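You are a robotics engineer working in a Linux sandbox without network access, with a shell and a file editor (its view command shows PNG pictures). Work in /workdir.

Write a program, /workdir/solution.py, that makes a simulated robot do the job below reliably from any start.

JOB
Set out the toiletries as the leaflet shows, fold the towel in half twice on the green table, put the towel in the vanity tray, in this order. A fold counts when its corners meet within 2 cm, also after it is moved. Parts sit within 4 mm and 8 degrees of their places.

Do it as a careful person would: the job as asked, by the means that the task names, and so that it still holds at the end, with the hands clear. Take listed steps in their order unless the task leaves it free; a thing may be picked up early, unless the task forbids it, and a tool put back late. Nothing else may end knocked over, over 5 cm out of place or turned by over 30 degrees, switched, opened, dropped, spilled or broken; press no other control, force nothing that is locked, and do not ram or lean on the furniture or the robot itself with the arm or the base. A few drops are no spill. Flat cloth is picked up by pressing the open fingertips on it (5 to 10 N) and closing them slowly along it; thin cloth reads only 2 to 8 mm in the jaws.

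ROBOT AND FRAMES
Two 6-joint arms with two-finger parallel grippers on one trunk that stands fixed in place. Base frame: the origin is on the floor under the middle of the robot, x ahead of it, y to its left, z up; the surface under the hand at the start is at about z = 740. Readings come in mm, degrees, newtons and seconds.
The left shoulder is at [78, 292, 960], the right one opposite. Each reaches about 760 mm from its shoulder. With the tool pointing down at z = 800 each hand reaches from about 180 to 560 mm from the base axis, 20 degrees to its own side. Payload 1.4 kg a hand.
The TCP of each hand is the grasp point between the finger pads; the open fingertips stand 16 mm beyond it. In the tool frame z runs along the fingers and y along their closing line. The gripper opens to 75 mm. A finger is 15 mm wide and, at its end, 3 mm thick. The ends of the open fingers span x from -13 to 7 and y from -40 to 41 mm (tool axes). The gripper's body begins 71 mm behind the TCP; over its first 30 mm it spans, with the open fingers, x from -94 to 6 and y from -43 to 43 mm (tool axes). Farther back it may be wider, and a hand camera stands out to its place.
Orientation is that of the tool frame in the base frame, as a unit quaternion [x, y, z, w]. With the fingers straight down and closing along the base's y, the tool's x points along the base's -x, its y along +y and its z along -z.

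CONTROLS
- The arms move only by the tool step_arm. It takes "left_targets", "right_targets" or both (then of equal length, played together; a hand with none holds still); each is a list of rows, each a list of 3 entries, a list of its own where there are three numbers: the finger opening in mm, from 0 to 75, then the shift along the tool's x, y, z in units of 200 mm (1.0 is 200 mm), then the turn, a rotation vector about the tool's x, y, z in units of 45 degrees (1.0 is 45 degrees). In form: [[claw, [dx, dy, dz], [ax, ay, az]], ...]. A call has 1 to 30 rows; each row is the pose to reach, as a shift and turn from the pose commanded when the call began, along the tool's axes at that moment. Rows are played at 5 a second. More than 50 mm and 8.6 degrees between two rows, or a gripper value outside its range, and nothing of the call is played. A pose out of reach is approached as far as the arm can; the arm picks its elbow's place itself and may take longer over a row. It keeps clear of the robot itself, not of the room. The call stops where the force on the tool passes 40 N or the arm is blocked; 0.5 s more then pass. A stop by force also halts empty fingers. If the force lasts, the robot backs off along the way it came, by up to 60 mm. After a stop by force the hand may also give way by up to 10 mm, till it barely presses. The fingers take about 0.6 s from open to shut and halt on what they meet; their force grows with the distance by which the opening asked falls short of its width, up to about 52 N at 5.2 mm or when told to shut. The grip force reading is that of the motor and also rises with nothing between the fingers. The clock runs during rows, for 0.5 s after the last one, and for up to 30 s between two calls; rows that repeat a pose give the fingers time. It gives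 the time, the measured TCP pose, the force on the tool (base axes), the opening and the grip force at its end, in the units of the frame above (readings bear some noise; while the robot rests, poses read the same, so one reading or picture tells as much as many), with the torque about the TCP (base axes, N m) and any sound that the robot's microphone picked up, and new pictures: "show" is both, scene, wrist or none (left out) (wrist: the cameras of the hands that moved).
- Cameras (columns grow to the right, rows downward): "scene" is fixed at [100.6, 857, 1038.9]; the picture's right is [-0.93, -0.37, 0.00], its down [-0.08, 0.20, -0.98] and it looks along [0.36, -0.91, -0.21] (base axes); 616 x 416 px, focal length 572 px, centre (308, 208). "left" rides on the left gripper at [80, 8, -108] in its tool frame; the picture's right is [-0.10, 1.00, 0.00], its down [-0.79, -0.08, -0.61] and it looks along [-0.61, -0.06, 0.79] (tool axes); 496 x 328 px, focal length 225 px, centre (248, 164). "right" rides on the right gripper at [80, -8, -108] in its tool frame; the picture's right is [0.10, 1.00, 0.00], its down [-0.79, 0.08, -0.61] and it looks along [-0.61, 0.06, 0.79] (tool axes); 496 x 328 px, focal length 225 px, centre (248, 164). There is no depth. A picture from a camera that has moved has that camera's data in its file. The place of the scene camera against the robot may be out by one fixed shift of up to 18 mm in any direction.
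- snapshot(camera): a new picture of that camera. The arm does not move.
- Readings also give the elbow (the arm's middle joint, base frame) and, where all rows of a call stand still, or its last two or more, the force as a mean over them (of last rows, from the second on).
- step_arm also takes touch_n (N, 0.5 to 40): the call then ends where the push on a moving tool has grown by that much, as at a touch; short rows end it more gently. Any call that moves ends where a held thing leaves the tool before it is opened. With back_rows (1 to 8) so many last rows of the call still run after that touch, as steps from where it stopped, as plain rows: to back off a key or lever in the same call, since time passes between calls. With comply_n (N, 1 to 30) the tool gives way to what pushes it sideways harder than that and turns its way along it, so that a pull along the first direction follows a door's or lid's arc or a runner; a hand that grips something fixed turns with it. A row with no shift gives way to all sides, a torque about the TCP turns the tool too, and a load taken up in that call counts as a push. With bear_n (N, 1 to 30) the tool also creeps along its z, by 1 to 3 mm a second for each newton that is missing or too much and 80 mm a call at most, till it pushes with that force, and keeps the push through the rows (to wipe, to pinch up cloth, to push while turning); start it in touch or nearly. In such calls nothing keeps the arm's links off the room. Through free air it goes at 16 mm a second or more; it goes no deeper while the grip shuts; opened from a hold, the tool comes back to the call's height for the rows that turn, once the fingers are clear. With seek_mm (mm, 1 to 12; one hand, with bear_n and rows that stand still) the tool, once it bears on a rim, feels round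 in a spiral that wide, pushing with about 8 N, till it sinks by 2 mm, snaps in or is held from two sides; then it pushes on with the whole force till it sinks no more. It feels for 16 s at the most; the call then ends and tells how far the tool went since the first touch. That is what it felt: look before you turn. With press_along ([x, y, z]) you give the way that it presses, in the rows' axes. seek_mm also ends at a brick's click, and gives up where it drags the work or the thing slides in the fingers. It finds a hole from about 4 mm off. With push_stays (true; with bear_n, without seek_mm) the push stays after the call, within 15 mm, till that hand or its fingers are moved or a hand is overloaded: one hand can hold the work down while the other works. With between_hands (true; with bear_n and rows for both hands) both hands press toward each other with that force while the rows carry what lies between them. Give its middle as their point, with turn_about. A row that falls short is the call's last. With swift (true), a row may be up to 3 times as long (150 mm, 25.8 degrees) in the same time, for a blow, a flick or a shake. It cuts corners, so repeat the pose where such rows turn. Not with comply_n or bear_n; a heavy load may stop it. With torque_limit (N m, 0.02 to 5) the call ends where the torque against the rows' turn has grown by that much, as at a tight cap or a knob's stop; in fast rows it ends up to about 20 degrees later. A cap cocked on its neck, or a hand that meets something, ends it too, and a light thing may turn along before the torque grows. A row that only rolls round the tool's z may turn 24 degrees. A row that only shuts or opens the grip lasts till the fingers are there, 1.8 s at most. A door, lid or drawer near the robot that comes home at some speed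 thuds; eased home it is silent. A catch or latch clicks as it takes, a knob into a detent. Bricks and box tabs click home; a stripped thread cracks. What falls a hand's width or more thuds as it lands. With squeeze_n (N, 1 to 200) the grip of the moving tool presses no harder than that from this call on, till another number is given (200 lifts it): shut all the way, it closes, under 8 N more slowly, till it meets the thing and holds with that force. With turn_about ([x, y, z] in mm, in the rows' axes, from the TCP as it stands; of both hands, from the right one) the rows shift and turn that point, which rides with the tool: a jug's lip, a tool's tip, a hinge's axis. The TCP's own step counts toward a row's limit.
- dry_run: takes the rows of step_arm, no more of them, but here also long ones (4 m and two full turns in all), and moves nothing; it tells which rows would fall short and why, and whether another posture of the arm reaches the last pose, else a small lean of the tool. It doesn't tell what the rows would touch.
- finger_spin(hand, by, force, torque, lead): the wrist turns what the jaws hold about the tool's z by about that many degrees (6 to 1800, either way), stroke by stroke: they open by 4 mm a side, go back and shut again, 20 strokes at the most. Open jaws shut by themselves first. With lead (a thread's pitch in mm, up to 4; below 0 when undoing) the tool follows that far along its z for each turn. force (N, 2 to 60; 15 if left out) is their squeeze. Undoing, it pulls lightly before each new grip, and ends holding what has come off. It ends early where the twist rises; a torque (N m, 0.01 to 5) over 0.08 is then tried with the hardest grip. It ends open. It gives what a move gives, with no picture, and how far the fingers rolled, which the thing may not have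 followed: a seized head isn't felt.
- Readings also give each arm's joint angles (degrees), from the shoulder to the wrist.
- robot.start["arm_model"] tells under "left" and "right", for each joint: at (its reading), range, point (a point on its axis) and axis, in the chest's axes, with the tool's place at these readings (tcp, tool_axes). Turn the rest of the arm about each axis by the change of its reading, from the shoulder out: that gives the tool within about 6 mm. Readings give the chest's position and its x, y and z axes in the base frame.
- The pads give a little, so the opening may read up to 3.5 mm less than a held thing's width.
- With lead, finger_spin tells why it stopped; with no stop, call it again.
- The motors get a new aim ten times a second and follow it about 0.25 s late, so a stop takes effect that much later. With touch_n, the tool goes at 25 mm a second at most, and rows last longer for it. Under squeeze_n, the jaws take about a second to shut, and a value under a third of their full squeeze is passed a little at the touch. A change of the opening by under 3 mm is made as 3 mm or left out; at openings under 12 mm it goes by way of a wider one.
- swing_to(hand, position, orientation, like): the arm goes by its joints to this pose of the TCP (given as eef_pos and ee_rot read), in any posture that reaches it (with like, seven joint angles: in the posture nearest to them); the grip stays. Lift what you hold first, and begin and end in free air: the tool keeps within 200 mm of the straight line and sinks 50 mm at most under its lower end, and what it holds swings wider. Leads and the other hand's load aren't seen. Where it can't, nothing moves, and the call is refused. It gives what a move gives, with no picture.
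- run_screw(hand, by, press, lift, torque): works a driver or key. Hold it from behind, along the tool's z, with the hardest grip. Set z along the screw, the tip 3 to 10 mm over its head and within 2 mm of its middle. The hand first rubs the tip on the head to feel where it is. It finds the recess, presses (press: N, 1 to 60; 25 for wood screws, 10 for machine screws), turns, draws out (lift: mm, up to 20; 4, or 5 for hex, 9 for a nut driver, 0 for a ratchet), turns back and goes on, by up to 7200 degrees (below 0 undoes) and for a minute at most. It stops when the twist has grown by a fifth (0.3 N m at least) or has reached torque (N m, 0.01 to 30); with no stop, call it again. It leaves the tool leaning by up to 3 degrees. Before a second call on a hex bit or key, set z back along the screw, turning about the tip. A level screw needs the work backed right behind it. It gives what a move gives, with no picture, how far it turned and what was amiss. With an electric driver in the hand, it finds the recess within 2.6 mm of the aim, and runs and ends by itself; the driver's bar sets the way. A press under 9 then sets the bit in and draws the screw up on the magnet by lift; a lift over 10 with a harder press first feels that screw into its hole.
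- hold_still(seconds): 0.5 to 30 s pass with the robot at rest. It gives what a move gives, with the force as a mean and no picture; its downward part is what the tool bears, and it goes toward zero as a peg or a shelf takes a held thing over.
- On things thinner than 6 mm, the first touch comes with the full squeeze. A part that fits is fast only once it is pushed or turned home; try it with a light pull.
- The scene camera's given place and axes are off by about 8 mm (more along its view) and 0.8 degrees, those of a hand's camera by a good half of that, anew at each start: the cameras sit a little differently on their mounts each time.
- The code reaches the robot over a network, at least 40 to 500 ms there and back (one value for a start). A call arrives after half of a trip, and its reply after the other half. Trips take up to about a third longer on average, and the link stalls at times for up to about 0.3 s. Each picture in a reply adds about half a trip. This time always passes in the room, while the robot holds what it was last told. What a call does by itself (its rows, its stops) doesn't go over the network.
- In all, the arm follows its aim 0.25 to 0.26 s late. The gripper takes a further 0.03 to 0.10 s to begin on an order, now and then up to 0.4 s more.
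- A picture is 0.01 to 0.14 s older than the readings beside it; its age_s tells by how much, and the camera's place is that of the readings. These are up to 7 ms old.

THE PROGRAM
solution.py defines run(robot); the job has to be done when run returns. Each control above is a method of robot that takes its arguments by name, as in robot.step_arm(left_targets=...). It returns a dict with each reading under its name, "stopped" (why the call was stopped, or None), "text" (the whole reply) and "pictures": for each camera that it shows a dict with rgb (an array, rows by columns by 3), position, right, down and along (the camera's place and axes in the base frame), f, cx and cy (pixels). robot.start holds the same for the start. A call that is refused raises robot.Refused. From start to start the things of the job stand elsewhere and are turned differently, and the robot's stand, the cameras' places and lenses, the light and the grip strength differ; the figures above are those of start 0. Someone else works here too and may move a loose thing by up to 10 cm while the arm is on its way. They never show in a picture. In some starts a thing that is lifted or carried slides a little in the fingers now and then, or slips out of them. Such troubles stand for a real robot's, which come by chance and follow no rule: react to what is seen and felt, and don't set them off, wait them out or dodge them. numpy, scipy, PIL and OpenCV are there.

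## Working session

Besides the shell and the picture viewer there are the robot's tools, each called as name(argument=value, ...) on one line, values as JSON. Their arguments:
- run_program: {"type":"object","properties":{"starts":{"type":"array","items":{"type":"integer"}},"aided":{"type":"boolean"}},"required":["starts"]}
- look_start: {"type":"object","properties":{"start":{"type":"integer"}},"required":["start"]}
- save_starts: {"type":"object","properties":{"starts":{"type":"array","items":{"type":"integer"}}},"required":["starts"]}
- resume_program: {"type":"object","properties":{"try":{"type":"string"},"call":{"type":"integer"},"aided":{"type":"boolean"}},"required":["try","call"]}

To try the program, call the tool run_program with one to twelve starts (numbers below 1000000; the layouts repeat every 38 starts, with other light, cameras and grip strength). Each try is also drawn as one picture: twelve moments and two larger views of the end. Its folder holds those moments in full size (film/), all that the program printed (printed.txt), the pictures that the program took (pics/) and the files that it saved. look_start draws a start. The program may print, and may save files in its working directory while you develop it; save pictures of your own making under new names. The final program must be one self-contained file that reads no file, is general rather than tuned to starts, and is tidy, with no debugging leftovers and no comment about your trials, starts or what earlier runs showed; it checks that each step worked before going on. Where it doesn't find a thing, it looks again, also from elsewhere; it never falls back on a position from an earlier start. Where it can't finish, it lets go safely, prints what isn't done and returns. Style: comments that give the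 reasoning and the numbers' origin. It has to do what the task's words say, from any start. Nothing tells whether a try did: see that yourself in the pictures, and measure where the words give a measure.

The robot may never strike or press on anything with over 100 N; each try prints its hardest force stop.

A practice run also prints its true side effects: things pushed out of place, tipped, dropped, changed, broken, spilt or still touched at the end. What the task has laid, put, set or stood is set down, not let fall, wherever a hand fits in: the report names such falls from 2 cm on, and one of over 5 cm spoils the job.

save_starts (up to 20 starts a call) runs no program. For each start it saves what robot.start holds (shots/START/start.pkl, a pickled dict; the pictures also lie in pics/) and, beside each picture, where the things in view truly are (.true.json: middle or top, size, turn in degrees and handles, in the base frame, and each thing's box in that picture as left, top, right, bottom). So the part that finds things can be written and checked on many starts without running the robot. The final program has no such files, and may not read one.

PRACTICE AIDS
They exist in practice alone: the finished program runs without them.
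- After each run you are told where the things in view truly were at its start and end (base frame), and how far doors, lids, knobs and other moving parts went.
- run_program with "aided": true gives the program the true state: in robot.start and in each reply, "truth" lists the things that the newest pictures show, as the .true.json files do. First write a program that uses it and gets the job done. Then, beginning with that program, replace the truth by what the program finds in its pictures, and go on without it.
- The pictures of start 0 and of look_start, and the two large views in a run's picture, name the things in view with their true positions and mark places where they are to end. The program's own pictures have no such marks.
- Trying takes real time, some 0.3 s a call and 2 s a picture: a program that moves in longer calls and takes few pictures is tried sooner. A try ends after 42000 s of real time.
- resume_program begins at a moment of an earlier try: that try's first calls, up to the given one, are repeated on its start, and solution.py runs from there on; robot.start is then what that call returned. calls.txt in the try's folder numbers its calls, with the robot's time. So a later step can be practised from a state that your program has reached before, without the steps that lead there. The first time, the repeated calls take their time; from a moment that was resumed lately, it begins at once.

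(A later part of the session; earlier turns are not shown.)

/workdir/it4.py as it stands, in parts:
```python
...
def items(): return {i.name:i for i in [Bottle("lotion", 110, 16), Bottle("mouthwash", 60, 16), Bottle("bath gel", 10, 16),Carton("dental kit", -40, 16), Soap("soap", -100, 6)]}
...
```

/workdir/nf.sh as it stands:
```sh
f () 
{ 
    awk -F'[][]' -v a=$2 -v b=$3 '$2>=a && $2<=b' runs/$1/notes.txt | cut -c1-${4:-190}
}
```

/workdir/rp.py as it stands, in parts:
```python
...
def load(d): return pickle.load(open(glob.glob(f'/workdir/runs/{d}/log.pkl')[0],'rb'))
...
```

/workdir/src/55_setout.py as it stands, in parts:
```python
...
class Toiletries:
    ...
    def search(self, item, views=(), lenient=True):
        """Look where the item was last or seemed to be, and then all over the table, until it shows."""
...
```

```bash
cd /workdir && cat src/40_room.py && cat rp.py
```

```text
# ---------------------------------------------------------------- the room

CRUISE = 900.0  # a hand at this height passes over everything on the table but the leaflet
NO_LOAD = np.zeros((0, 4))


class Chart:
    """A grid of square cells on the level, for maps."""

    def __init__(self, low, high, step):
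        self.low, self.step = np.array(low[:2], float), step
        self.cells = grid(np.arange(low[0], high[0], step), np.arange(low[1], high[1], step))

    def read(self, image, points):
        return pick(image, ((points[..., :2] - self.low) / self.step)[..., ::-1])

    def hull(self, mask):
        corners = cv2.convexHull(np.argwhere(mask)[:, ::-1].astype(np.int32))
        return cv2.fillConvexPoly(np.zeros(mask.shape, np.uint8), corners, 1) > 0

    def depth(self, mask):
        """How far each cell lies inside the mask; below zero outside."""
        return (ndimage.distance_transform_edt(mask) - ndimage.distance_transform_edt(~mask)
                + np.where(mask, -0.5, 0.5)) * self.step


def largest(mask):
    labels = ndimage.label(mask)[0]
    return labels == np.bincount(labels.ravel(), minlength=2)[1:].argmax() + 1


class Room:
    """Where the table is, what stands on it, and how the hands get about without meeting anything."""

    def __init__(self, body, tray, views):
        self.body, self.tray = body, tray
        self.chart = Chart([-400, -850], [1300, 1300], 5.0)
        self.green = self.seen = 0
        self.things = {}  # name: balls (x, y, z, radius)
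        self.add(views)
        for arm in body.arms:  # look on toward the table's ends, as far as the way is known to be free
            for swung in (-20, -45, -70, -95):
                q = PARKED + [swung, 0, 0, 0, 0, 0]
                p, R = arm.pose(q)
                if self.clearance(arm, p, R) < 20 or self.chart.read(self.table, p - 250 * R[:, 0]) < 0:
                    break
                body.swing({arm: q})
                views.append(body.look(arm))
                self.add(views[-1:])

    def add(self, views):
        chart, cells = self.chart, at(self.chart.cells, TABLE_Z)
        for view in views:
            green = ndimage.binary_opening(view.table() & (np.hypot(view.red, view.blue) < 0.12), iterations=2)
            self.green = self.green + (view.sample(green, cells) > 0.5)
            self.seen = self.seen + (view.sample(view.free, cells) > 0.5)
        own = self.tray.to_own(cells)[..., :2]
        tray = (np.abs(own) < TRAY_HALF + 4).all(-1)
        top = largest((self.green > 0) | tray)
        top = chart.hull(top & (self.green >= np.maximum(2, 0.8 * self.seen)))
        # Behind the tray, whatever hides the table is the leaflet's stand. Beyond the table there may be
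        # walls, except on the robot's side.
        stand = top & (own[..., 0] > TRAY_HALF[0] + 4) & (self.green < np.maximum(1, 0.25 * self.seen))
        stand = ndimage.binary_opening(stand, np.ones((9, 9)))
        shoulders = np.min([norm(chart.cells - arm.base[:2]) for arm in self.body.arms], 0) < 130
        self.air, self.stand = chart.depth(chart.hull(top | shoulders)), chart.depth(stand)
        self.table = chart.depth(top & ~stand)
        self.place_tray(self.tray)

    def place_tray(self, tray):
        beside = (np.abs(tray.to_own(at(self.chart.cells, 0.0))[..., :2]) > TRAY_HALF + 4).any(-1)
        for balls in self.things.values():  # what is in the tray goes along with it
            if self.tray.ground(balls[0, :3]) > TABLE_Z:
                balls[:, :3] = tray.to_room(self.tray.to_own(balls[:, :3]))
        self.tray, self.bare = tray, self.chart.depth((self.table > 0) & beside)

    def tray_astray(self, views):
        """Whether the views show table where the tray should be, or wood beside it."""
        ring = heading(np.arange(0, 360, 3.0))[:, :2]
        ring /= np.abs(ring).max(1, keepdims=True)
        inside, outside = (self.tray.to_room(at(ring * (TRAY_HALF + more), TABLE_Z + 12)) for more in (-8, 22))
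        return any(view.sample(view.table(), inside).sum() + view.sample(view.wood(), outside).sum() > 14 for view in views)

    def look_at_tray(self):
        """The tray is loose. Take over a new place for it if a picture fits that clearly better. Returns the views."""
        tray, fits, views = self.tray, [], self.look(self.tray.to_room([-65, -45, TRAY_TOP]))
        for view in views:
            _, x, y, yaw = spot_tray(view)
            guess = Tray(x, y, tray.yaw + wrap(yaw - tray.yaw, 90))
            guess.filled = tray.filled
            fits += [TrayFit(view, tray, True, 0.3), TrayFit(view, guess, False, 0.3)]
        shifts = [norm(fit.tray().to_room(SEATS) - tray.to_room(SEATS)).max() for fit in fits]
        shift, fit = max(zip(shifts, fits), key=lambda pair: pair[1].count * (1.4 if pair[0] < 6 else 1))
        note("tray", [fit.count for fit in fits], np.array(shifts))  #dbg
        if shift >= 6 and fit.count > 60:
            self.place_tray(fit.tray())
        return views

    def clearance(self, arm, p, R, gap=OPEN, ignore=(), load=NO_LOAD):
        """For each pose, how far the hand and its load stay from everything. The fingers may touch table and tray."""
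        balls = np.r_[hand_balls(gap), load]
        centres, radii = p[..., None, :] + balls[:, :3] @ np.swapaxes(R, -1, -2), balls[:, 3]
        beside = norm(np.maximum(np.abs(self.tray.to_own(centres)) - [*TRAY_HALF, TRAY_TOP], 0))
        ground = np.minimum(beside, centres[..., 2] - TABLE_Z)
        stand = -self.chart.read(self.stand, centres - 0.4 * (centres[..., 2:] - TABLE_Z) * self.tray.axes[:, 0])  # it leans back
        room = np.minimum.reduce([self.chart.read(self.air, centres), stand, np.where(radii > 12, ground, np.inf)])
        other = placed_balls(self.body.left if arm is self.body.right else self.body.right)
        return (np.minimum(room, self.distance(centres, ignore, arms=other)) - radii).min(-1)

    def distance(self, points, ignore, **more):
        """From each point to the nearest of the things."""
        balls = np.concatenate([NO_LOAD] + [b for name, b in dict(self.things, **more).items() if name not in ignore])
        return (norm(points[..., None, :] - balls[:, :3]) - balls[:, 3]).min(-1, initial=np.inf)

    def best_pose(self, arm, p, R, cost, gap=OPEN, ignore=(), margin=8.0, elbow=0.0):
        """The index of the cheapest of these poses that is clear and in reach with the elbow bent so far, or None."""
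        p = np.broadcast_to(p, (len(R), 3))
        order = np.argsort(cost)
        for some in np.array_split(order, len(order) // 60 + 1):
            some = some[self.clearance(arm, p[some], R[some], gap, ignore) > margin]
            if len(some):
                q, reached = arm.solve(p[some], R[some], margin=5.0)
                for index in some[reached & (q[:, 2] > elbow)]:
                    return index
        return None

    def travel(self, arm, p, R, heights=(CRUISE, CRUISE + 60), **what):
        """Go to a pose: up, across at the lowest of the heights at which the way is clear, and down."""
        here, goal = arm.pose(), arm.solve(p, R)[0]
        far = norm((here[0] - p)[:2]) > 30 or norm(turn_of(here[1].T @ R)) > 20
        for height in heights:
            ends = [arm.solve(at(place, height), axes, q)[0] if far and place[2] < height else q
                    for place, axes, q in ((*here, arm.q), (p, R, goal))]
            way = np.linspace(*ends, 30)[2:-2]
            if self.clearance(arm, *arm.pose(way), arm.gap, **what).min() > 8 and arm.elbow_room(way).min() > 4:
                break
        if norm(arm.pose(ends[0])[0] - here[0]) > 8:
            self.body.move(arm, arm.pose(ends[0]))
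        self.body.swing({arm: np.array([ends[1], goal])})

    def look_at(self, arm, point, distance, side=0.0):
        """Take a picture of a point from as steeply above as the arm reaches, `side` degrees to the left of that."""
        yaw, pitch, lean, share = grid(np.arange(-45, 46, 15), np.arange(-15, 61, 5), [0, 0.5, 1],
                                       [0.8, 0.9, 1, 1.2]).reshape(-1, 4).T
        R = tool(bearing(point - arm.base) + yaw, pitch, -side * lean)
        # The line of sight through the middle of the strip that the fingers leave free: 17 degrees off the tool's z.
        p = point - apply(R, arm.mount()[0] + distance * share[:, None] * [-0.29, 0.0, 0.96])
        cost = np.abs(pitch + 12) + 0.7 * np.abs(yaw) + 80 * np.abs(share - 1) + (2 * abs(side) + 1) * (1 - lean)
        best = self.best_pose(arm, p, R, cost + 1e3 * (p[:, 2] < TABLE_Z + 60), arm.gap, margin=15.0)
        if best is None:
            return None
        self.travel(arm, p[best], R[best])
        return self.body.look(arm)

    def look_over(self, view, spots, needs):
        """Take another picture like this one, from the posture that shows the most needed of these spots steeply."""
        arm = view.arm
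        q = grid(np.arange(-100, 71, 14), [-25, -5, 15, 35], [45, 65, 85, 105], [50, 66, 82], [65, 90, 115],
                 np.arange(-105, 106, 35)).reshape(-1, 6).astype(float)
        p, R = arm.pose(q)
        eye, axes = arm.camera(p, R)
        shown = pick(ndimage.binary_erosion(view.free, iterations=8), view.project(spots, eye[:, None], axes)) > 0.9
        worth = (shown * unit(eye[:, None] - spots)[..., 2] / np.maximum(norm(eye[:, None] - spots), 300) ** 0.5) @ needs
        best = self.best_pose(arm, p, R, -worth * (p[:, 2] > TABLE_Z + 100) * (norm(eye - view.eye) > 100), arm.gap, margin=15.0)
        self.travel(arm, p[best], R[best])
        return self.body.look(arm)

    def nearer_arm(self, spot):
        return min(self.body.arms, key=lambda arm: norm(arm.base - spot))

    def look(self, spot):
        """Two pictures of a spot, from either side, by the nearer hand."""
        arm = self.nearer_arm(spot)
        self.make_way(arm)
        if arm.gap:  # shut fingers hide least
            self.body.move(arm, (at(arm.pose()[0], max(CRUISE, arm.pose()[0][2])), arm.pose()[1]))
            self.body.grip(arm, 0)
        return list(filter(None, (self.look_at(arm, spot, 340, side) for side in (-15, 15))))

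    def make_way(self, arm):
        self.park(*[other for other in self.body.arms if other is not arm])

    def park(self, *arms):
        """Draw the hands in, swung as far to their own sides as there is room."""
        for arm in arms:
            q = PARKED + np.outer(np.arange(-30, 21, 5), [1, 0, 0, 0, 0, 0])
            p, R = arm.pose(q)
            best = np.minimum(self.clearance(arm, p, R), 30).argmax()
            if np.abs(arm.q - q[best]).max() > 3:
                self.travel(arm, p[best], R[best])


def placed_balls(arm):
    """Balls that fill out a hand and its forearm where they are now."""
    (p, R), joints, balls = arm.pose(), arm.chain(arm.q)[2][0], hand_balls(arm.gap)
    balls = balls[(balls[:, 3] > 10) | (balls[:, 2] > 0)]
    return np.r_[np.c_[p + balls[:, :3] @ R.T, balls[:, 3] + 15], np.c_[np.linspace(joints[2], joints[3], 5), [65] * 5]]


"""offline helpers: load the sources and replay a logged try"""
import glob,pickle,sys,numpy as np,cv2
from PIL import Image
np.set_printoptions(linewidth=200,suppress=True,precision=2)
for _f in sorted(glob.glob('/workdir/src/[0-9]*.py')): exec(compile(open(_f).read(),_f,'exec'))
if 'run' not in globals(): run=None
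exec(open('/workdir/src/dev.py').read())
NOTES=_NOTES
class End(BaseException): pass
def unpack(r):
    return dict(r,pictures={k:dict(v,rgb=cv2.imdecode(v['rgb'],1)) for k,v in r['pictures'].items()})
import functools
@functools.lru_cache(1)
def load(d): return pickle.load(open(glob.glob(f'/workdir/runs/{d}/log.pkl')[0],'rb'))
class Replay:
    class Refused(Exception): pass
    def __init__(s,d,stop=None): s.L=load(d); s.i=0; s.start=unpack(s.L[0][2]); s.stop=stop or len(s.L)
    def __getattr__(s,n):
        def f(**k):
            s.i+=1
            if s.i>=min(len(s.L),s.stop+1) or s.L[s.i][0]!=n: raise End(f'{s.i} {n}')
            r=s.L[s.i][2]
            if isinstance(r,str): raise s.Refused(r)
            return unpack(r)
        return f
def sheet(ims,out='v/a.png',cols=4,scale=1):
    ims=[cv2.resize(np.ascontiguousarray(i),None,fx=scale,fy=scale,interpolation=cv2.INTER_CUBIC if scale>1 else cv2.INTER_AREA) for i in ims]
    h=max(i.shape[0] for i in ims);w=max(i.shape[1] for i in ims)
    M=np.zeros((h*-(-len(ims)//cols),w*min(cols,len(ims)),3),np.uint8)
    for k,i in enumerate(ims): M[k//cols*h:k//cols*h+i.shape[0],k%cols*w:k%cols*w+i.shape[1]]=i
    Image.fromarray(M).save('/workdir/'+out)
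def label(im,t):
    im=np.ascontiguousarray(im).copy(); cv2.putText(im,str(t),(4,14),0,0.5,(255,255,0)); return im
def pics(d,lo=0,hi=10**9,cam=None):
    return [label(p['rgb'],f'{i} {c}') for i,(n,k,r) in enumerate(load(d)) if lo<=i<=hi and not isinstance(r,str) for c,p in unpack(r)['pictures'].items() if cam in(None,c)]
def views_of(d,lo=0,hi=10**9,cam=None):
    """{call: View} rebuilt from the state snapshots"""
    snaps,objs=pickle.load(open(f'/workdir/runs/{d}/state.pkl','rb')); out={}
    for i,(n,k,r) in enumerate(load(d)):
        if not lo<=i<=hi or isinstance(r,str) or i not in snaps: continue
        for c,p in unpack(r)['pictures'].items():
            if c=='scene' or cam not in(None,c): continue
            a=Arm.__new__(Arm); a.__dict__.update(snaps[i-1 if i-1 in snaps else i][c=='right']); a.errors=snaps[max(snaps)][c=='right']['errors']; out[i]=View(a,p); out[i].raw=p['rgb']
    return out
def tray_of(d):
    t=Tray(0,0,0); t.__dict__.update(pickle.load(open(f'/workdir/runs/{d}/state.pkl','rb'))[1]['tray'][1]); return t
def truth_at(d,call):
    _T.clear()
    for n,k,r in load(d)[:call+1]:
        if not isinstance(r,str): _keep(dict(r,pictures={}))
def room_of(d):
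    room=Room.__new__(Room); room.__dict__.update(pickle.load(open(f'/workdir/runs/{d}/state.pkl','rb'))[1]['room'][1]); room.tray=tray_of(d); room.chart=Chart([-400, -850], [1300, 1300], 5.0); room.things={}
    snaps=pickle.load(open(f'/workdir/runs/{d}/state.pkl','rb'))[0]
    body=Body.__new__(Body); body.arms=[]
    for s in snaps[max(snaps)]:
        a=Arm.__new__(Arm); a.__dict__.update(s); body.arms.append(a)
    body.left,body.right=body.arms; room.body=body
    return room
def crops(d,lo,hi=10**9,cols=5,scale=1,box=(60,330,150,450)):
    out=[]
    for i,(n,k,r) in enumerate(load(d)):
        if lo<=i<=hi and not isinstance(r,str):
            for c,p in unpack(r)['pictures'].items():
                out.append(label(cv2.resize(p['rgb'][box[0]:box[1],box[2]:box[3]],(260,220)) if c=='scene' else p['rgb'][:220,118:378],f'{i} {c}'))
    sheet(out,cols=cols,scale=scale)
def shots(d,lo=0,hi=10**9,cols=8,scale=0.42,step=1):
    fs=[f for f in sorted(glob.glob(f'/workdir/runs/{d}/shot*.png')) if lo<=int(f[-8:-4])<=hi][::step]
    sheet([cv2.imread(f)[...,::-1] for f in fs],cols=cols,scale=scale); print(len(fs))
```

```bash
cd /workdir && source nf.sh; grep -n -E "plan|TROUBLE|SETOUT" runs/047_start171/notes.txt | cut -c1-200; echo; awk '/plan soap/{c++} c==1' runs/047_start171/notes.txt | cut -c1-170 | head -120
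```

```text
26:[71] plan lotion left pitch -5.00 yaws 22.67 -60.00 cost 202.66 [-170.1  190.6  740. ] 
36:[97] plan lotion left pitch 60.00 yaws -48.89 -45.00 cost 165.96 direct 
57:[130] plan mouthwash left pitch 50.00 yaws -30.29 -45.00 cost 87.54 direct 
76:[161] plan bath gel left pitch 45.00 yaws -0.20 -45.00 cost 51.78 direct 
94:[191] plan dental kit right pitch 60.00 yaws 43.98 0.00 cost 135.22 direct 
115:[225] plan soap left pitch 35.00 yaws -35.05 -45.00 cost 67.18 direct 
200:[336] TROUBLE the soap does not go into its well
210:[353] plan soap left pitch 35.00 yaws -40.54 -45.00 cost 97.59 direct 
294:[462] TROUBLE the soap does not go into its well
304:[477] plan soap right pitch 45.00 yaws 26.41 -15.00 cost 108.29 direct 
380:[569] TROUBLE the soap is not where it was put
387:[577] SETOUT

[225] plan soap left pitch 35.00 yaws -35.05 -45.00 cost 67.18 direct 
[231] rest soap 0.58 [0.6  0.91] [542.9 -27.6 740.2] off truth [-1.2 -1.7  0.2  0.   0. ]
[235]   near score 0.45
[237] gripped soap 0.53 42.90 46.00 hand off [0.22 0.03 1.16] item [-1.65  0.66  1.67]
[241] in hand [0.41 0.42 0.42 0.4  0.27 0.36 0.39] [-1.37  0.18  0.39] [1.04 0.41] 
[241]   mouth 52 5 True [-1.48 -1.1   1.05]
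[244]   mouth 52 5 True [-1.48 -1.1   1.05]
[244]   mouth 50 2 True [-1.7  -1.92  0.32]
[244] in hand [0.44 0.44 0.44 0.27 0.28 0.37 0.36] [-0.59 -0.14  0.42] [-0.45  0.12] 
[244]   off truth [-2.6 -0.4  1.4  0.   1. ]
[246]     nudge [-1.05  0.38  5.27]
[247]     nudge [ 1.08 -0.65  5.76]
[248]     nudge [ 0.6  -0.31  4.63]
[248]   try [1. 0.] J3 50
[249]     lower [ 1.17 -0.78  7.23]
[250]     lower [ 1.91 -1.14  6.85]
[251]     lower [ 1.97 -1.17  6.87]
[254] in hand [0.46 0.46 0.45 0.45 0.29 0.39 0.36] [-0.5  -0.09  0.15] [0.26 0.18] 
[254]   off truth [-3.3 -0.   3.4  0.   1. ]
[256]     nudge [-1.09  0.08  4.8 ]
[257]     nudge [ 1.04 -0.96  5.02]
[258]     nudge [ 0.07 -0.44  4.32]
[258]   try [1. 0.] J3 50
[259]     lower [ 2.88 -2.06  8.91]
[260]     lower [ 3.3  -1.56  7.72]
[261]     lower [ 3.14 -1.49  6.9 ]
[264] in hand [0.45 0.45 0.45 0.28 0.31 0.41 0.34] [ 0.12 -0.01 -0.04] [-0.31 -0.01] 
[264]   off truth [-2.7 -0.1  3.   0.   3. ]
[266]     nudge [-0.59 -0.01  4.3 ]
[266]   try [1. 0.] J3 50
[267]     lower [ 2.52 -1.62  7.58]
[268]     lower [ 2.99 -1.74  7.11]
[269]     lower [ 3.28 -1.89  7.34]
[272] in hand [0.45 0.45 0.45 0.31 0.29 0.4  0.35] [-0.02  0.08 -0.03] [-0.15 -0.18] 
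[272]   off truth [-3.1  0.6  3.6  0.   2. ]
[274]     nudge [-0.1  -0.26  4.91]
[274]   try [1. 0.] J3 49
[275]     lower [ 1.43 -1.1   7.88]
[276]     lower [ 1.93 -1.35  7.35]
[277]     lower [ 2.04 -1.4   7.46]
[280] in hand [0.46 0.46 0.46 0.45 0.29 0.42 0.37] [-0.15  0.11  0.08] [-0.16 -0.15] 
[280]   off truth [-1.7  0.1  2.8  0.   2. ]
[282]     nudge [ 0.39 -0.67  6.62]
[283]     nudge [-0.44 -0.08  2.69]
[283]   try [1. 0.] J3 49
[284]     lower [ 3.43 -1.95  7.66]
[285]     lower [ 3.55 -1.9   7.38]
[288] in hand [0.47 0.47 0.47 0.46 0.31 0.42 0.35] [-0.11 -0.    0.08] [-0.18  0.02] 
[288]   off truth [-2.  1.  4.  0.  2.]
[290]     nudge [-1.88  0.64  2.35]
[291]     nudge [-0.6  -0.08  2.56]
[291]   try [1. 0.] J3 48
[292]     lower [ 4.5  -1.9   8.22]
[293]     lower [ 4.27 -1.79  8.05]
[296] in hand [0.44 0.44 0.44 0.3  0.3  0.39 0.34] [ 0.09 -0.03 -0.11] [-0.06 -0.01] 
[296]   off truth [-2.9  0.5  3.1  0.   3. ]
[298]     nudge [-1.05  0.37  5.94]
[299]     nudge [-1.3   0.49  2.66]
[300]     nudge [-0.04 -0.12  1.86]
[300]   try [1. 0.] J3 48
[301]     lower [ 3.72 -1.3   8.01]
[302]     lower [ 3.63 -1.25  8.14]
[305] in hand [0.46 0.46 0.46 0.46 0.29 0.4  0.37] [ 0.19 -0.07  0.13] [-0.36  0.2 ] 
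[305]   off truth [-2.4  0.4  3.7  0.   2. ]
[307]     nudge [-2.17  1.17  4.34]
[308]     nudge [-1.68  0.84  2.66]
[309]     nudge [-1.71  0.86  2.39]
[310]     nudge [-1.76  0.88  2.46]
[311]     nudge [-1.8   0.9   1.98]
[311]   try [1. 0.] J3 47
[312]     lower [-1.71  0.95  7.11]
[313]     lower [-1.73  0.96  7.67]
[316] in hand [0.46 0.46 0.46 0.41 0.3  0.4  0.33] [-0.42 -0.08  0.16] [-0.35 -0.04] 
[316]   off truth [-3.9  0.9  4.   0.   2. ]
[318]     nudge [-1.67  0.66  4.67]
[319]     nudge [-1.01  0.43  3.3 ]
[320]     nudge [ 0.77 -0.38  3.29]
[321]     nudge [ 1.05 -0.36  3.64]
[322]     nudge [ 0.77 -0.13  3.32]
[322]   try [1. 0.] J3 46
[323]     lower [ 2.45 -0.82  9.28]
[324]     lower [ 3.18 -1.18  8.34]
[331]     lower [-0.16  0.17  3.08]
[332]     lower [ 1.76 -1.11  3.04]
[333]     lower [ 1.67 -1.13  3.14]
[336] TROUBLE the soap does not go into its well
[344] tray [np.int64(84), np.int64(35), np.int64(98), np.int64(99)] [ 0.8  13.19  1.19  2.36]
[344] at well lotion 0.51 [0.53 0.94] [ 2.65 -0.09  0.36] truth [-0.4 -0.2 -0.  -0.  -0. ]
[344] at well mouthwash 0.53 [0.55 0.94] [ 1.42 -0.97  0.42] truth [-1.  -0.8 -0.  -0.  -0. ]
[344] at well bath gel 0.53 [0.55 0.94] [ 0.86 -0.22  0.4 ] truth [-0.7 -0.5 -0.  -0.  -0. ]
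[344] at well dental kit 0.39 [0.42 0.9 ] [-4.71  2.12  0.01] truth [-1.3 -0.1 -0.   0.9 -0. ]
[344] at well soap 0.09 [0.25 0.08] [ 2.47 -3.25  0.25] truth [-62.7 -90.8 -18.   -0.   -0. ]
[344]    leaning 0.32 [ -0.53 -19.06   1.53] [ 0.44 -0.45  0.77]
[353] find soap 0.58 [0.59 0.97] [546.  -27.8 739.6] [-0.    0.01  1.  ] [0.58]
[353] rest soap 0.58 [0.59 0.97] [545.8 -27.7 739.9] off truth [ 0.7 -0.7 -0.1  0.   0. ]
```

```bash
cd /workdir && cat src/50_items.py && cat src/dev.py | sed -n 1,162p
```

```text
# ---------------------------------------------------------------- seeing the toiletries

# Colours as (View.red, View.blue). A pixel belongs to the nearest.
PALETTE = [("table", 0.0, 0.0), ("towel", 0.28, 0.0), ("grey", 0.17, 0.14), ("wood", 0.47, -0.28),
           ("lotion", 0.46, 0.12), ("lotion", 0.6, -0.05), ("mouthwash", -0.25, 0.3), ("bath gel", 0.65, -0.42),
           ("dental kit", -0.17, -0.12), ("soap", 0.3, -0.18)]
SURE = 0.3  # the least score of a true match


def colour_mask(view, name):
    distances = [np.hypot(view.red - red, view.blue - blue) for _, red, blue in PALETTE]
    mask = view.free & np.array([entry[0] == name for entry in PALETTE])[np.argmin(distances, 0)]
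    if name == "bath gel":  # this cap is redder than wood of like brightness, and in a shadow less blue
        brightness = np.log(0.01 + view.light / np.median(np.r_[80, view.light[view.table()]]))
        mask &= (view.red + 0.1 * brightness > 0.635) | (view.blue < -0.6)
    return mask


class Item:
    """One of the toiletries. Its own frame has the origin in the middle of its foot, with z up."""

    round, yaws, falls = True, [0], []  # the turns in which it is sought, standing and fallen over
    leeway = 9.0  # seen upright this near to its seat, it can only be in the well

    def __init__(self, name, seat):
        self.name, self.seat = name, seat
        self.height, self.radius = 2 * self.half[2], self.half[0] if self.round else norm(self.half[:2])
        self.foot, self.axes, self.hunch = None, np.eye(3), None

    def edges(self, eye):
        """Points on the edges that show from `eye` (own frame), and the edges' directions there."""
        out = heading(np.arange(0, 360, 12.0))
        points, ways = [], []
        for z, radius in self.rings:
            shows = (out @ eye > radius) | (self.height - 2 < z < eye[2]) | (eye[2] < z < 2)
            points.append(at(radius * out[shows], z))
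            ways.append(np.cross(UP, out[shows]))
        for low, high, radius in self.walls:
            spread = np.degrees(np.arccos(min(1, radius / norm(eye[:2]))))
            for side in heading(bearing(eye) + np.array([-spread, spread])):
                heights = np.arange(low + 2, high, 3 / max(norm(unit(eye)[:2]), 0.05))
                points.append(radius * side + np.outer(heights, UP))
                ways.append(np.outer(1 + 0 * heights, UP))
        return np.concatenate(points), np.concatenate(ways)

    def width(self, grasp):
        return 2 * (self.half[0] if self.round else np.abs(grasp[:, 1]) @ self.half)

    def balls(self, foot, axes):
        heights = np.linspace(10, self.height - 10, int(self.height // 15))
        return np.c_[foot + np.outer(heights, axes[:, 2]), [self.radius + 1.5] * len(heights)]

    def fit(self, views, foot, axes, doubt, rounds=9, by_colour=0.7):
        """Lay the item's edges on those in the views, from a guess that may be off by `doubt`: three shifts and
        three turns, or rows of such that go together. Each round draws poses about the best of the round before.
        Returns a score, the foot and the axes."""
        masks = [colour_mask(view, self.name) for view in views]
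        middle, random = self.height / 2 * UP, np.random.default_rng(0)
        doubt = np.diag(doubt) if np.ndim(doubt) == 1 else np.array(doubt)
        mean, spread = np.zeros(len(doubt)), np.eye(len(doubt))
        for _ in range(rounds):
            draws = np.r_[[mean], random.multivariate_normal(mean, spread, 160)]
            R = turn(draws @ doubt[:, 3:]) @ axes
            p = foot + axes @ middle + draws @ doubt[:, :3] - R @ middle
            edge, edge_count, colour, colour_count = 0, 10, 0, 1
            for view, mask in zip(views, masks):
                points, ways = self.edges((view.eye - p[0]) @ R[0])
                pixels = view.project(p[:, None] + points @ R.transpose(0, 2, 1))
                across = unit(view.project(p[0] + (points + ways) @ R[0].T) - pixels[0])[:, ::-1] * [1, -1]
                across *= np.clip(0.7 * pixels.std(0).mean(), 1, 4)
                shows = np.minimum(pick(view.free, pixels[0] + 2 * across), pick(view.free, pixels[0] - 2 * across)) > 0.9
                one, other = (cv2.remap(view.rgb, (pixels + side * across).astype(np.float32), None, cv2.INTER_LINEAR,
                                        borderMode=cv2.BORDER_REPLICATE) for side in (-1, 1))
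                contrast = norm(one - other) / (norm(one + other) / 2 + 25)
                edge, edge_count = edge + (contrast / (contrast + 0.2)) @ shows, edge_count + shows.sum()
                spots = view.project(p[:, None] + self.coloured @ R.transpose(0, 2, 1))
                colour, colour_count = colour + pick(mask, spots).sum(1), colour_count + pick(view.free, spots[0]).sum()
            score = edge / edge_count * (1 - by_colour * (1 - colour / colour_count))
            best = draws[np.argsort(score * (1 - 0.003 * (draws ** 2).sum(1)))[-16:]]
            mean, spread = best.mean(0), 0.15 * spread + (best - mean).T @ (best - mean) / len(best)
        self.parts = edge[0] / edge_count, colour[0] / colour_count  #dbg
        return score[0], p[0], R[0]

    def showing(self, views, foot, axes):
        """The views that would show the item in this pose, nearest first."""
        views = [view for view in views if view.sample(view.free, foot + self.coloured @ axes.T).min() > 0.9]
        return sorted(views, key=lambda view: norm(view.eye - foot))

    def candidates(self, room, views, points):
        """The few places on the table from which these points (offsets) best cover the item's colour."""
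        cells = at(room.chart.cells, TABLE_Z)
        level = cells + points[:, 2].max() * UP
        votes = sum(view.sample(colour_mask(view, self.name), level) for view in views)
        votes = ndimage.gaussian_filter(votes / (1 + sum(view.sample(view.free, level) for view in views)), 0.7)
        votes = np.mean([room.chart.read(votes, cells + point) for point in points], 0) * (room.table > 0)
        peaks = (votes == ndimage.maximum_filter(votes, 7)) & (votes > max(0.15, 0.6 * votes.max()))
        return cells[peaks][np.argsort(-votes[peaks])[:5]]

    def find(self, room, views, sure=1.35 * SURE):
        """Search the views for the item, standing or else lying. True if it shows."""
        standing = [turn(yaw * UP) for yaw in self.yaws]
        lying = [turn(yaw * UP) @ turn(fall) for yaw in range(0, 360, 30) for fall in self.falls]
        self.hunch = None
        for attitudes in (standing, lying):
            found = []
            for axes in attitudes:
                lift = np.abs(axes[2, :2]) @ self.half[:2] * UP
                for place in self.candidates(room, views, self.coloured @ axes.T + lift):
                    foot = at(place, room.tray.ground(place)) + lift
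                    near = self.showing(views, foot, axes)[:3]
                    self.hunch = place if self.hunch is None else self.hunch
                    if len(near) > 1:
                        found.append((*self.fit(near, foot, axes, [4, 4, 4, 3, 3, 15], 6), near))
            found = [result for result in found if result[1][2] > TABLE_Z - 10]
            if found:
                _, foot, axes, near = max(found, key=lambda result: result[0])
                score, foot, axes = self.fit(near, foot, axes, [2, 2, 3, 3, 3, 5])
                note("find", self.name, "%.2f" % score, np.array(self.parts), foot, axes[:, 2], np.sort([f[0] for f in found])[::-1][:7])  #dbg
                if score > sure and self.rest(room.tray, near, foot, axes):
                    return True
                self.hunch = at(foot, TABLE_Z) if score > 0.8 * SURE else self.hunch
        return False

    def rest(self, tray, views, foot, axes):
        """Take over a pose, refined in the knowledge that a thing which nearly rests flat on the ground does so."""
        middle, up = foot + self.half[2] * axes[:, 2], np.abs(axes[2]).argmax()
        ground = tray.ground(middle)
        if abs(axes[2, up]) > 0.97 and abs(middle[2] - self.half[up] - ground) < (12 if ground <= TRAY_FLOOR else 7):
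            axes = align(axes[:, up] * np.sign(axes[2, up]), UP) @ axes
            foot = at(middle, ground + self.half[up]) - self.half[2] * axes[:, 2]
        score, foot, axes = self.fit(views, foot, axes, [5, 5, 0.3, 0, 0, 4], 11, by_colour=0.45)
        note("rest", self.name, "%.2f" % score, np.array(self.parts), foot, "off truth", off_truth(tray, self, foot, axes))  #dbg
        if score > SURE:
            self.foot, self.axes = foot, axes
        return score > SURE


class Bottle(Item):
    half, hold = np.array([15.0, 15.0, 39.0]), 50.0
    falls = [[0, 90, 0]]
    rings = [(0, 15), (20, 15), (51, 15), (56.5, 15), (62.5, 11.3), (77.5, 11.4)]  # foot, label, shoulder, cap
    walls = [(0, 56, 15), (62, 78, 11.3)]
    coloured = grid([-6, 6], [-6, 6], [65, 74]).reshape(-1, 3)


class Soap(Item):
    half, hold = np.array([23.0, 23.0, 10.0]), 15.0
    leeway = 3.5  # its well is shallow, so it may rest on the rim close by
    rings = [(1, 23), (19, 23), (20.3, 12.3)]  # foot, top, label
    walls = [(0, 20, 23)]
    coloured = at(17.5 * heading(np.arange(0, 360, 36)), 20)


class Carton(Item):
    half, hold = np.array([11.0, 17.0, 45.0]), 58.0
    round, yaws, falls = False, [0, 45, 90, 135], [[0, 90, 0], [90, 0, 0]]
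    coloured = grid([-6, 6], [-12, 12], [50, 85]).reshape(-1, 3)

    def edges(self, eye):
        points, ways = [], []
        for way, one, other in (np.roll(np.eye(3), i, 0) for i in range(3)):
            for faces in ([one, other], [one, -other], [-one, other], [-one, -other]):
                middle = self.half * (UP + sum(faces))
                if (faces @ (eye - middle)).max() > 0:
                    count = int(self.half @ way / 1.5 * norm(np.cross(way, unit(eye - middle)))) + 1
                    points.append(middle + np.outer(np.linspace(-0.9, 0.9, count), way * self.half))
                    ways.append([way] * count)
        return np.concatenate(points), np.concatenate(ways)



# ======== development only
import pickle as _pickle, time as _time, traceback as _tb, zlib as _zlib
_LOG = []; _NOTES = []; _T = {}
def note(*a):
    s = ' '.join(np.array2string(x, precision=1 if np.abs(x).max(initial=0) > 30 else 2, suppress_small=True, max_line_width=400).replace('\n', '') if isinstance(x, np.ndarray) else ('%.2f' % x if isinstance(x, (float, np.floating)) else str(x)) for x in a)
    _NOTES.append('[%d] %s' % (len(_LOG) - 1, s))
def truth(name):
    return _T.get(name)
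def _keep(r):
    r = dict(r)
    for t in r.get('truth') or []:
        _T[t['name'] + ('_top' if 'top' in t else '')] = t
    r['pictures'] = {k: dict(v, rgb=cv2.imencode('.png', v['rgb'])[1]) for k, v in r.get('pictures', {}).items()}
    return r
class _Logged:
    def __init__(s, robot):
        s._r = robot; s.start = robot.start; s.Refused = robot.Refused; _LOG.append(('start', {}, _keep(robot.start)))
    def __getattr__(s, n):
        def f(**k):
            _snap()
            try: r = getattr(s._r, n)(**k)
            except s.Refused as e:
                _LOG.append((n, k, str(e))); note('REFUSED', n, str(e)); raise
            _LOG.append((n, k, _keep(r)))
            extra = [x + ': ' + str(r[x]) for x in r if not x.startswith(('left_', 'right_', 'chest', 'left joints', 'right joints')) and x not in ('stopped', 'text', 'time_s', 'truth', 'pictures', 'taken')]
            if extra: note('   >>', n, *extra)
            return r
        return f
_run = run
def run(robot):
    t = _time.time(); c = _time.process_time()
    try: _run(_Logged(robot))
    except Exception:
        note(_tb.format_exc()); print(_tb.format_exc()[-300:])
    note('real', _time.time() - t, 'cpu', _time.process_time() - c)
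    _dump_state(); _pickle.dump(_LOG, open('log.pkl', 'wb')); open('notes.txt', 'w').write('\n'.join(_NOTES) + '\n')

def _unpack(r):
    return dict(r, pictures={k: dict(v, rgb=cv2.imdecode(v['rgb'], 1)) for k, v in r['pictures'].items()})
class _Replay:
    class Refused(Exception): pass
    def __init__(s, d): s.L = _pickle.load(open('/workdir/runs/%s/log.pkl' % d, 'rb')); s.i = 0; s.start = _unpack(s.L[0][2])
    def __getattr__(s, n):
        def f(**k):
            s.i += 1; assert s.L[s.i][0] == n
            if isinstance(s.L[s.i][2], str): raise s.Refused(s.L[s.i][2])
            _LOG.append(s.L[s.i]); _keep(dict(s.L[s.i][2], pictures={}))
            return _unpack(s.L[s.i][2])
        return f
def mine(tray, p):
    """true base coordinates -> the program's frame"""
    t = truth('vanity tray_top')
    return tray.to_room((np.array(p) - at(t['top'], 0)) @ turn((t['yaw'] + 90) * UP) + [0, 34, 0])
_KEPT = {}; _SNAPS = {}
def keep(**k): _KEPT.update(k)
def _snap():
    import copy
    if 'body' in _KEPT: _SNAPS[len(_LOG) - 1] = [copy.deepcopy(a.__dict__) for a in _KEPT['body'].arms]
def _dump_state():
    _snap()
    _pickle.dump((_SNAPS, {k: (type(v).__name__, {a: b for a, b in v.__dict__.items() if isinstance(b, (np.ndarray, float, int, str, bool, np.floating))}) for k, v in _KEPT.items() if k != 'body'}), open('state.pkl', 'wb'))
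def resume(robot, d, call):
    """body and kept objects as they were after that call of that try"""
    snaps, objs = _pickle.load(open('/workdir/runs/%s/state.pkl' % d, 'rb'))
    L = _pickle.load(open('/workdir/runs/%s/log.pkl' % d, 'rb'))
    del _LOG[:]; _T.clear()
    for e in L[:call + 1]:
        _LOG.append(e if len(_LOG) == 0 or isinstance(e[2], str) else (e[0], e[1], dict(e[2], pictures={})))
        if not isinstance(e[2], str): _keep(dict(e[2], pictures={}))
    body = Body.__new__(Body); body.robot = robot; body.arms = []
    for s in snaps[call]:
        a = Arm.__new__(Arm); a.__dict__.update(s); a.read(robot.start); body.arms.append(a)
    body.left, body.right = body.arms
    out = {}
    for k, (c, s) in objs.items():
        o = globals()[c].__new__(globals()[c]); o.__dict__.update(s); out[k] = o
    keep(body=body, **out)
    return body, out
def ortho(views, cells, z=745.):
    ims = []
    for v in views:
        m = v.project(at(cells, z)).astype(np.float32)
        ims.append(cv2.remap(v.rgb * v.free[..., None], m, None, cv2.INTER_LINEAR))
    ims = np.array(ims); w = (ims[..., 1:2] > 5) * ims[..., 1:2] ** 2
    return (ims * w).sum(0) / (w.sum(0) + 1e-6)
def corners_true(tray):
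    t = truth('towel')
    return mine(tray, t['own_corners']) if t and truth('vanity tray_top') else np.zeros((0, 3))
_SHOTS = []
def shot(room, o):
    """picture of the work area in the tray's frame, 2 mm a pixel"""
    cells = room.tray.to_room(at(grid(np.arange(300, -300, -2.), np.arange(880, -100, -2.)), 745.))
    im = np.clip(ortho(o.views, cells) * [0.83, 1, 0.85], 0, 255).astype(np.uint8)
    cs = cv2.findContours((o.chart.read(o.mask, cells) > .5).astype(np.uint8), cv2.RETR_LIST, cv2.CHAIN_APPROX_NONE)[0]
    for c in cs: im[c[::4, 0, 1], c[::4, 0, 0]] = (0, 0, 255)
    _SHOTS.append([len(_LOG) - 1, im, room.tray])
    C = corners_true(room.tray)
    for i, c in enumerate(C): mark(c, (255, 0, 0), '%d:%d' % (i, c[2] - 740))
    cv2.putText(im, '%d %.2f' % (len(_LOG) - 1, o.cover), (4, 14), 0, 0.5, (255, 255, 0))
    note('shot', len(o.views), 'cover', o.cover, C.round(), truth('towel') and truth('towel')['lies_open'])
    _save_shot()
def _px(p):
    o = _SHOTS[-1][2].to_own(at(p, 0.)); return (int(round((880 - o[1]) / 2)), int(round((300 - o[0]) / 2)))
def _save_shot(): cv2.imwrite('shot%04d.png' % _SHOTS[-1][0], _SHOTS[-1][1][..., ::-1])
def mark(p, colour=(255, 255, 0), text='', to=None):
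    if not _SHOTS: return
    im = _SHOTS[-1][1]; cv2.circle(im, _px(p), 2, colour, -1)
    if to is not None: cv2.line(im, _px(p), _px(to), colour, 1)
    if text: cv2.putText(im, text, (_px(p)[0] + 3, _px(p)[1] - 3), 0, 0.35, colour)
    _save_shot()
def prepare(robot):
    body = Body(robot); keep(body=body)
    tray, views = calibrate(body)
    room = Room(body, tray, views); keep(tray=tray, room=room)
    room.park(body.right)
    return room
def resume_room(robot, d, call):
    body, K = resume(robot, d, call); room = K['room']; room.body = body; room.tray = K['tray']; room.things = {}
    for (kind, name), seat in zip([(Bottle, "lotion"), (Bottle, "mouthwash"), (Bottle, "bath gel"), (Carton, "dental kit"), (Soap, "soap")], SEATS):
        room.things[name] = kind(name, seat).balls(room.tray.to_room(seat), room.tray.axes)
    room.chart = Chart([-400, -850], [1300, 1300], 5.0)
    return room
def st(room, tag, *cams):
    for c in cams or ('scene',): room.body.robot.snapshot(camera=c)
    L = room.body.left; t = truth('towel')
    note(tag, corners_true(room.tray).round(), t['lies_open'], t['top_z'], 'gap', L.opening, 'tips', L.pose()[0] + L.pose()[1] @ PINCH)
    return corners_true(room.tray)
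_NAMES = {'lotion': 'lotion bottle', 'mouthwash': 'mouthwash bottle', 'bath gel': 'bath gel bottle', 'dental kit': 'dental kit', 'soap': 'wrapped soap'}
def off_truth(tray, item, foot, axes):
    """centre minus true centre, yaw minus true yaw, true tilt"""
    t = truth(_NAMES[item.name])
    if not t or not truth('vanity tray_top'): return np.zeros(0)
    return np.r_[foot + item.height / 2 * axes[:, 2] - mine(tray, t['centre']), 0 if item.round else wrap(bearing(axes[:, 1]) - t['yaw'], 180), t['tilt']].round(1)

def tw(T, tag, *cams):
    """true corners in the site's frame; a packet's corners against its first, in its own axes"""
    for c in cams: T.body.robot.snapshot(camera=c)
    C = corners_true(T.room.tray)
    if not len(C): return note(tag)
    own = lambda p: (p - T.site[0]) @ turn(T.site[1] * UP)
    tips = [own(a.pose()[0] + a.pose()[1] @ PINCH).round().astype(int).tolist() for a in T.body.arms if a.gap == 0 and a.opening > 0.5]
    D = norm((C[:, None] - C)[..., :2])[np.triu_indices(4, 1)]
    P = own(C)
    if D.max() < 80: P[1:] -= P[0]; D = D[[D.argmax()]]
    note(tag, str(P.round().astype(int).tolist()).replace(' ', ''), 'tips' * bool(tips), str(tips or '').replace(' ', ''), 'D', D[D < 80].round().astype(int).tolist())
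def setup(robot, d, call):
    room = resume_room(robot, d, call)
    T = Towel(room); keep(towel=T)
    return T
def pk(T, tag, *cams):
    """packet: centre, axis bearing, corners against the lowest in its own axes"""
    for c in cams: T.body.robot.snapshot(camera=c)
    t = truth('towel'); tray = T.room.tray
    if not t or not truth('vanity tray_top'): return note(tag)
    C, Q, M = corners_true(tray), mine(tray, t['corners']), mine(tray, t['centre'])
    i = norm((Q - C.mean(0))[:, :2]).argmin(); Q = np.roll(Q, -i, 0)
    a, b = Q[0] - Q[1] + Q[3] - Q[2], Q[0] - Q[3] + Q[1] - Q[2]
    if norm(a) < norm(b): a, b = b, a
    P = (C - C[0]) @ turn(bearing(a) * UP)
    note(tag, 'mid', tray.to_own(M)[:2].round(), 'axis %d %d' % (bearing(a), bearing(b)), 'size %d %d' % (norm(a) / 2, norm(b) / 2), 'top', t['top_z'], 'z0 %d' % (C[0, 2] - 740), str(P[1:].round().astype(int).tolist()).replace(' ', ''), 'D %d' % norm((C[:, None] - C)[..., :2]).max())
    return M, bearing(a)
```

```bash
cd /workdir && cat > an11.py <<'E'
import re,glob,sys,pickle,numpy as np
np.set_printoptions(precision=1,suppress=True,linewidth=160)
rows=[]
for d in sorted(sum([glob.glob(f'runs/{r}_start*') for r in sys.argv[1:]],[])):
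    try: yaw=pickle.load(open(d+'/state.pkl','rb'))[1]['tray'][1]['yaw']
    except Exception as e: continue
    cur=None
    for l in open(d+'/notes.txt'):
        m=re.search(r'plan (.*) (left|right) pitch (\S+) yaws \S+ (\S+) cost \S+ (direct)?',l)
        if m:
            cur=dict(d=d[5:],n=m[1],arm=m[2],p=float(m[3]),y=float(m[4])+yaw,off=None,t=0,ok=1) if m[5] else None
            if cur: rows.append(cur)
        elif cur and re.search(r'\]   off truth',l) and cur['off'] is None:
            v=np.array(l.split('[')[2].strip(']\n').split(),float)
            if len(v): a=np.radians(cur['y']); cur['off']=np.array([v[0]*np.cos(a)+v[1]*np.sin(a),-v[0]*np.sin(a)+v[1]*np.cos(a),v[2]])
        elif cur and ']   try' in l: cur['t']+=1
        elif cur and 'TROUBLE' in l: cur['ok']=0; cur=None
rows=[r for r in rows if r['off'] is not None]
for kind in (['soap'],['dental kit'],['lotion','mouthwash','bath gel']):
    for lo,hi in ((-90,10),(10,25),(25,40),(40,90)):
        s=[r for r in rows if r['n'] in kind and lo<=r['p']<hi]
        if s:
            o=np.array([r['off'] for r in s]); print(kind[0],lo,hi,len(s),'median',np.median(o,0),'sd',o.std(0),'tries',sorted(r['t'] for r in s)[::-1][:14])
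for r in rows:
    if r['t']>3: print(r['d'],r['n'],r['arm'],r['p'],r['off'],r['t'],r['ok'])
E
python3 an11.py 043 044 045 046 047
```

```text
soap -90 10 1 median [-0.3  0.7  0.1] sd [0. 0. 0.] tries [1]
soap 10 25 49 median [-0.5  0.2  0.8] sd [0.6 0.6 0.7] tries [4, 4, 3, 3, 3, 3, 2, 2, 2, 2, 2, 2, 1, 1]
soap 25 40 3 median [-2.2 -0.4  1.4] sd [0.2 0.1 0.7] tries [9, 9, 6]
soap 40 90 18 median [-1.9 -0.9  1.4] sd [1.8 0.6 0.6] tries [9, 9, 9, 9, 9, 9, 9, 9, 9, 9, 7, 4, 2, 2]
dental kit -90 10 28 median [ 1.5 -0.1 -0.4] sd [0.6 0.5 3.4] tries [3, 3, 2, 2, 2, 1, 1, 1, 1, 1, 1, 1, 1, 1]
dental kit 10 25 23 median [ 1.8  0.  -0.5] sd [0.4 0.5 0.7] tries [7, 3, 2, 1, 1, 1, 1, 1, 1, 1, 1, 1, 1, 1]
dental kit 25 40 1 median [ 1.3 -0.3  0. ] sd [0. 0. 0.] tries [2]
dental kit 40 90 8 median [ 1.1 -0.4  0.4] sd [1.5 0.8 0.3] tries [5, 2, 1, 1, 1, 1, 1, 1]
lotion -90 10 15 median [ 1.  -0.2 -0.3] sd [0.5 0.3 0.3] tries [3, 3, 2, 2, 2, 1, 1, 1, 1, 1, 1, 1, 1, 1]
lotion 10 25 55 median [ 1.5 -0.3 -0.2] sd [0.7 0.5 0.9] tries [2, 2, 2, 1, 1, 1, 1, 1, 1, 1, 1, 1, 1, 1]
lotion 25 40 54 median [ 2.2 -0.4 -0.4] sd [0.9 0.5 0.6] tries [2, 2, 1, 1, 1, 1, 1, 1, 1, 1, 1, 1, 1, 1]
lotion 40 90 56 median [ 1.8 -0.3  0.6] sd [1.1 0.5 0.6] tries [5, 2, 1, 1, 1, 1, 1, 1, 1, 1, 1, 1, 1, 1]
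043_start3 soap right 15.0 [-1.   0.5  0.5] 4 1
043_start4 dental kit right 10.0 [ 1.6 -0.  -1.7] 7 1
044_start19 soap left 45.0 [-1.9 -0.7  1.5] 4 1
045_start34 lotion left 55.0 [-0.3 -0.8  0.9] 5 1
045_start34 dental kit left 55.0 [0.1 0.8 0.8] 5 1
045_start9 soap right 45.0 [-1.6 -1.6  1.3] 9 0
046_start127 soap left 45.0 [-2.  -1.3  1.1] 9 0
046_start127 soap left 45.0 [-3.8 -1.   1.7] 9 0
046_start127 soap left 45.0 [-3.9 -0.8  1.7] 9 0
046_start127 soap left 45.0 [-3.8 -1.2  1.8] 9 0
046_start127 soap left 45.0 [-2.7 -0.5  1.5] 9 0
046_start127 soap left 45.0 [-3.2 -1.6  1.4] 9 0
046_start127 soap left 45.0 [-2.8 -1.   1.6] 9 0
046_start127 soap left 45.0 [-4.1 -2.   1.5] 9 0
046_start127 soap left 45.0 [-3.8 -0.9  2.1] 9 0
046_start128 soap right 15.0 [-1.1 -0.7  0.9] 4 1
047_start148 soap left 30.0 [-2.2 -0.2  0.7] 6 1
047_start171 soap left 35.0 [-2.6 -0.4  1.4] 9 0
047_start171 soap left 35.0 [-2.  -0.4  2.3] 9 0
047_start171 soap right 45.0 [-0.7  0.   1.1] 7 0
```

```bash
cd /workdir && cat src/20_view.py | sed -n 1,86p; grep -h "gripped" runs/04[5-7]*/notes.txt | python3 -c "
import sys,re,numpy as np
from collections import defaultdict
D=defaultdict(list)
for l in sys.stdin:
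    m=re.search(r'gripped (\D+) .* item \[(.*)\]',l)
    if m: D[m[1]].append(np.array(m[2].split(),float))
for k,v in D.items(): print(k,len(v),np.median(v,0).round(2),np.std(v,0).round(2))
"
```

```text
# ---------------------------------------------------------------- pictures

def camera_axes(picture):
    return turn(turn_of(np.c_[picture["right"], picture["down"], picture["along"]]))


def log_colour(rgb):
    """log(red / green) and log(blue / green): these hardly change in a shadow."""
    logs = np.log(cv2.GaussianBlur(rgb.astype(np.float32), (0, 0), 0.8) + 3)
    return logs[..., 0] - logs[..., 1], logs[..., 2] - logs[..., 1]


def table_colour(rgb):
    """The table's colour in one camera. All colours are measured against it,
    which takes out the cast of that camera and of the light."""
    red, blue = log_colour(rgb)
    green = (red + blue < -0.18) & (red < 0.04) & (red > -0.4) & (blue > -0.45) & (rgb[..., 1] > 45)
    return np.array([np.median(red[green]), np.median(blue[green])]) if green.any() else np.array([-0.19, -0.17])


class View:
    """One hand picture with the calibrated pose of its camera."""

    def __init__(self, arm, picture):
        self.arm, self.opening = arm, arm.opening
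        self.f, self.middle = picture["f"], np.array([picture["cx"], picture["cy"]]) - 0.5
        self.size = np.array(picture["rgb"].shape[1::-1])
        self.rgb = picture["rgb"] * np.exp([-arm.white[0], 0, -arm.white[1]]).astype(np.float32)
        self.light = self.rgb.mean(2)
        self.red, self.blue = log_colour(self.rgb)
        # The picture's own pose is given more finely than the joint readings.
        R = camera_axes(picture) @ arm.eye_axes.T
        read_p, read_R = arm.chain(arm.q)[:2]
        miss = np.r_[picture["position"] - R @ arm.eye - read_p[0], turn_of(R @ read_R[0].T)]
        self.q = arm.q + np.linalg.solve(arm.jacobian(arm.q)[0], miss) + arm.slack
        self.place()

    def place(self):
        """Work out the camera's pose and what its own hand hides, by the present calibration."""
        self.eye, self.axes = self.arm.camera(*self.arm.pose(self.q))
        finger = np.array([(7, 0, 15), (7, 3, 15), (-6, 0, 16), (6, 24, -60), (6, 28, -72), (6, 19, -45),
                           (6, 0, -72), (-94, 0, -58), (-94, 24, -72)], float)
        parts = [(finger + [0, self.opening / 2, 0]) * [1, side, 1] for side in (-1, 1)]
        parts.append(grid([-94.0, 6.0], [-45.0, 45.0], [-100.0, -63.0]).reshape(-1, 3))
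        hand = np.zeros(self.light.shape, np.uint8)
        for part in parts:
            cv2.fillConvexPoly(hand, cv2.convexHull(np.rint(self.project(part, *self.arm.mount())).astype(np.int32)), 1)
        self.free = cv2.dilate(hand, np.ones((5, 5), np.uint8)) == 0

    def project(self, points, eye=None, axes=None):
        local = (points - self.eye) @ self.axes if eye is None else (points - eye) @ axes
        return local[..., :2] / np.maximum(local[..., 2:], 1) * self.f + self.middle

    def rays(self, pixels):
        return at((pixels - self.middle) / self.f, 1.0) @ self.axes.T

    def hit(self, pixels, z):
        """Where the pixels' rays meet the level z."""
        rays = self.rays(pixels)
        return self.eye + rays * ((z - self.eye[2]) / np.minimum(rays[..., 2:], -1e-3))

    def sample(self, image, points):
        """What an image of this view shows at points in the room (0 outside the picture)."""
        return pick(image, self.project(points))

    def table(self, darkest=14):
        return self.free & (self.red < 0.11) & (self.red + self.blue < 0.16) & (self.light > darkest)

    def wood(self):
        return self.free & (self.red > 0.37) & (self.blue < -0.08)


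def pick(image, pixels):
    columns, rows = np.reshape(pixels, (-1, 2)).T
    return ndimage.map_coordinates(np.asarray(image, np.float32), [rows, columns], order=1).reshape(pixels.shape[:-1])


def strongest(slopes, offsets):
    """For each row of slopes across an edge: where it peaks, to a fraction of a step, and how high."""
    rows, i = np.arange(len(slopes)), slopes[:, 1:-1].argmax(1) + 1
    before, peak, after = slopes[rows, i - 1], slopes[rows, i], slopes[rows, i + 1]
    fraction = np.clip(0.5 * (before - after) / (before - 2 * peak + after - 1e-9), -0.5, 0.5)
    proper = (peak >= np.maximum(before, after)) & (np.minimum(before, after) > 0)
    return offsets[i] + fraction * (offsets[1] - offsets[0]), peak * proper


lotion 40 [-0.96 -1.21  2.17] [1.91 1.97 1.74]
mouthwash 36 [-0.53 -0.62  1.19] [1.16 1.23 1.44]
bath gel 37 [-0.78 -0.43  1.2 ] [0.99 0.94 1.56]
dental kit 40 [0.04 0.09 0.34] [0.51 0.9  0.93]
soap 50 [-0.07  0.42  0.75] [0.8  2.28 1.64]
```

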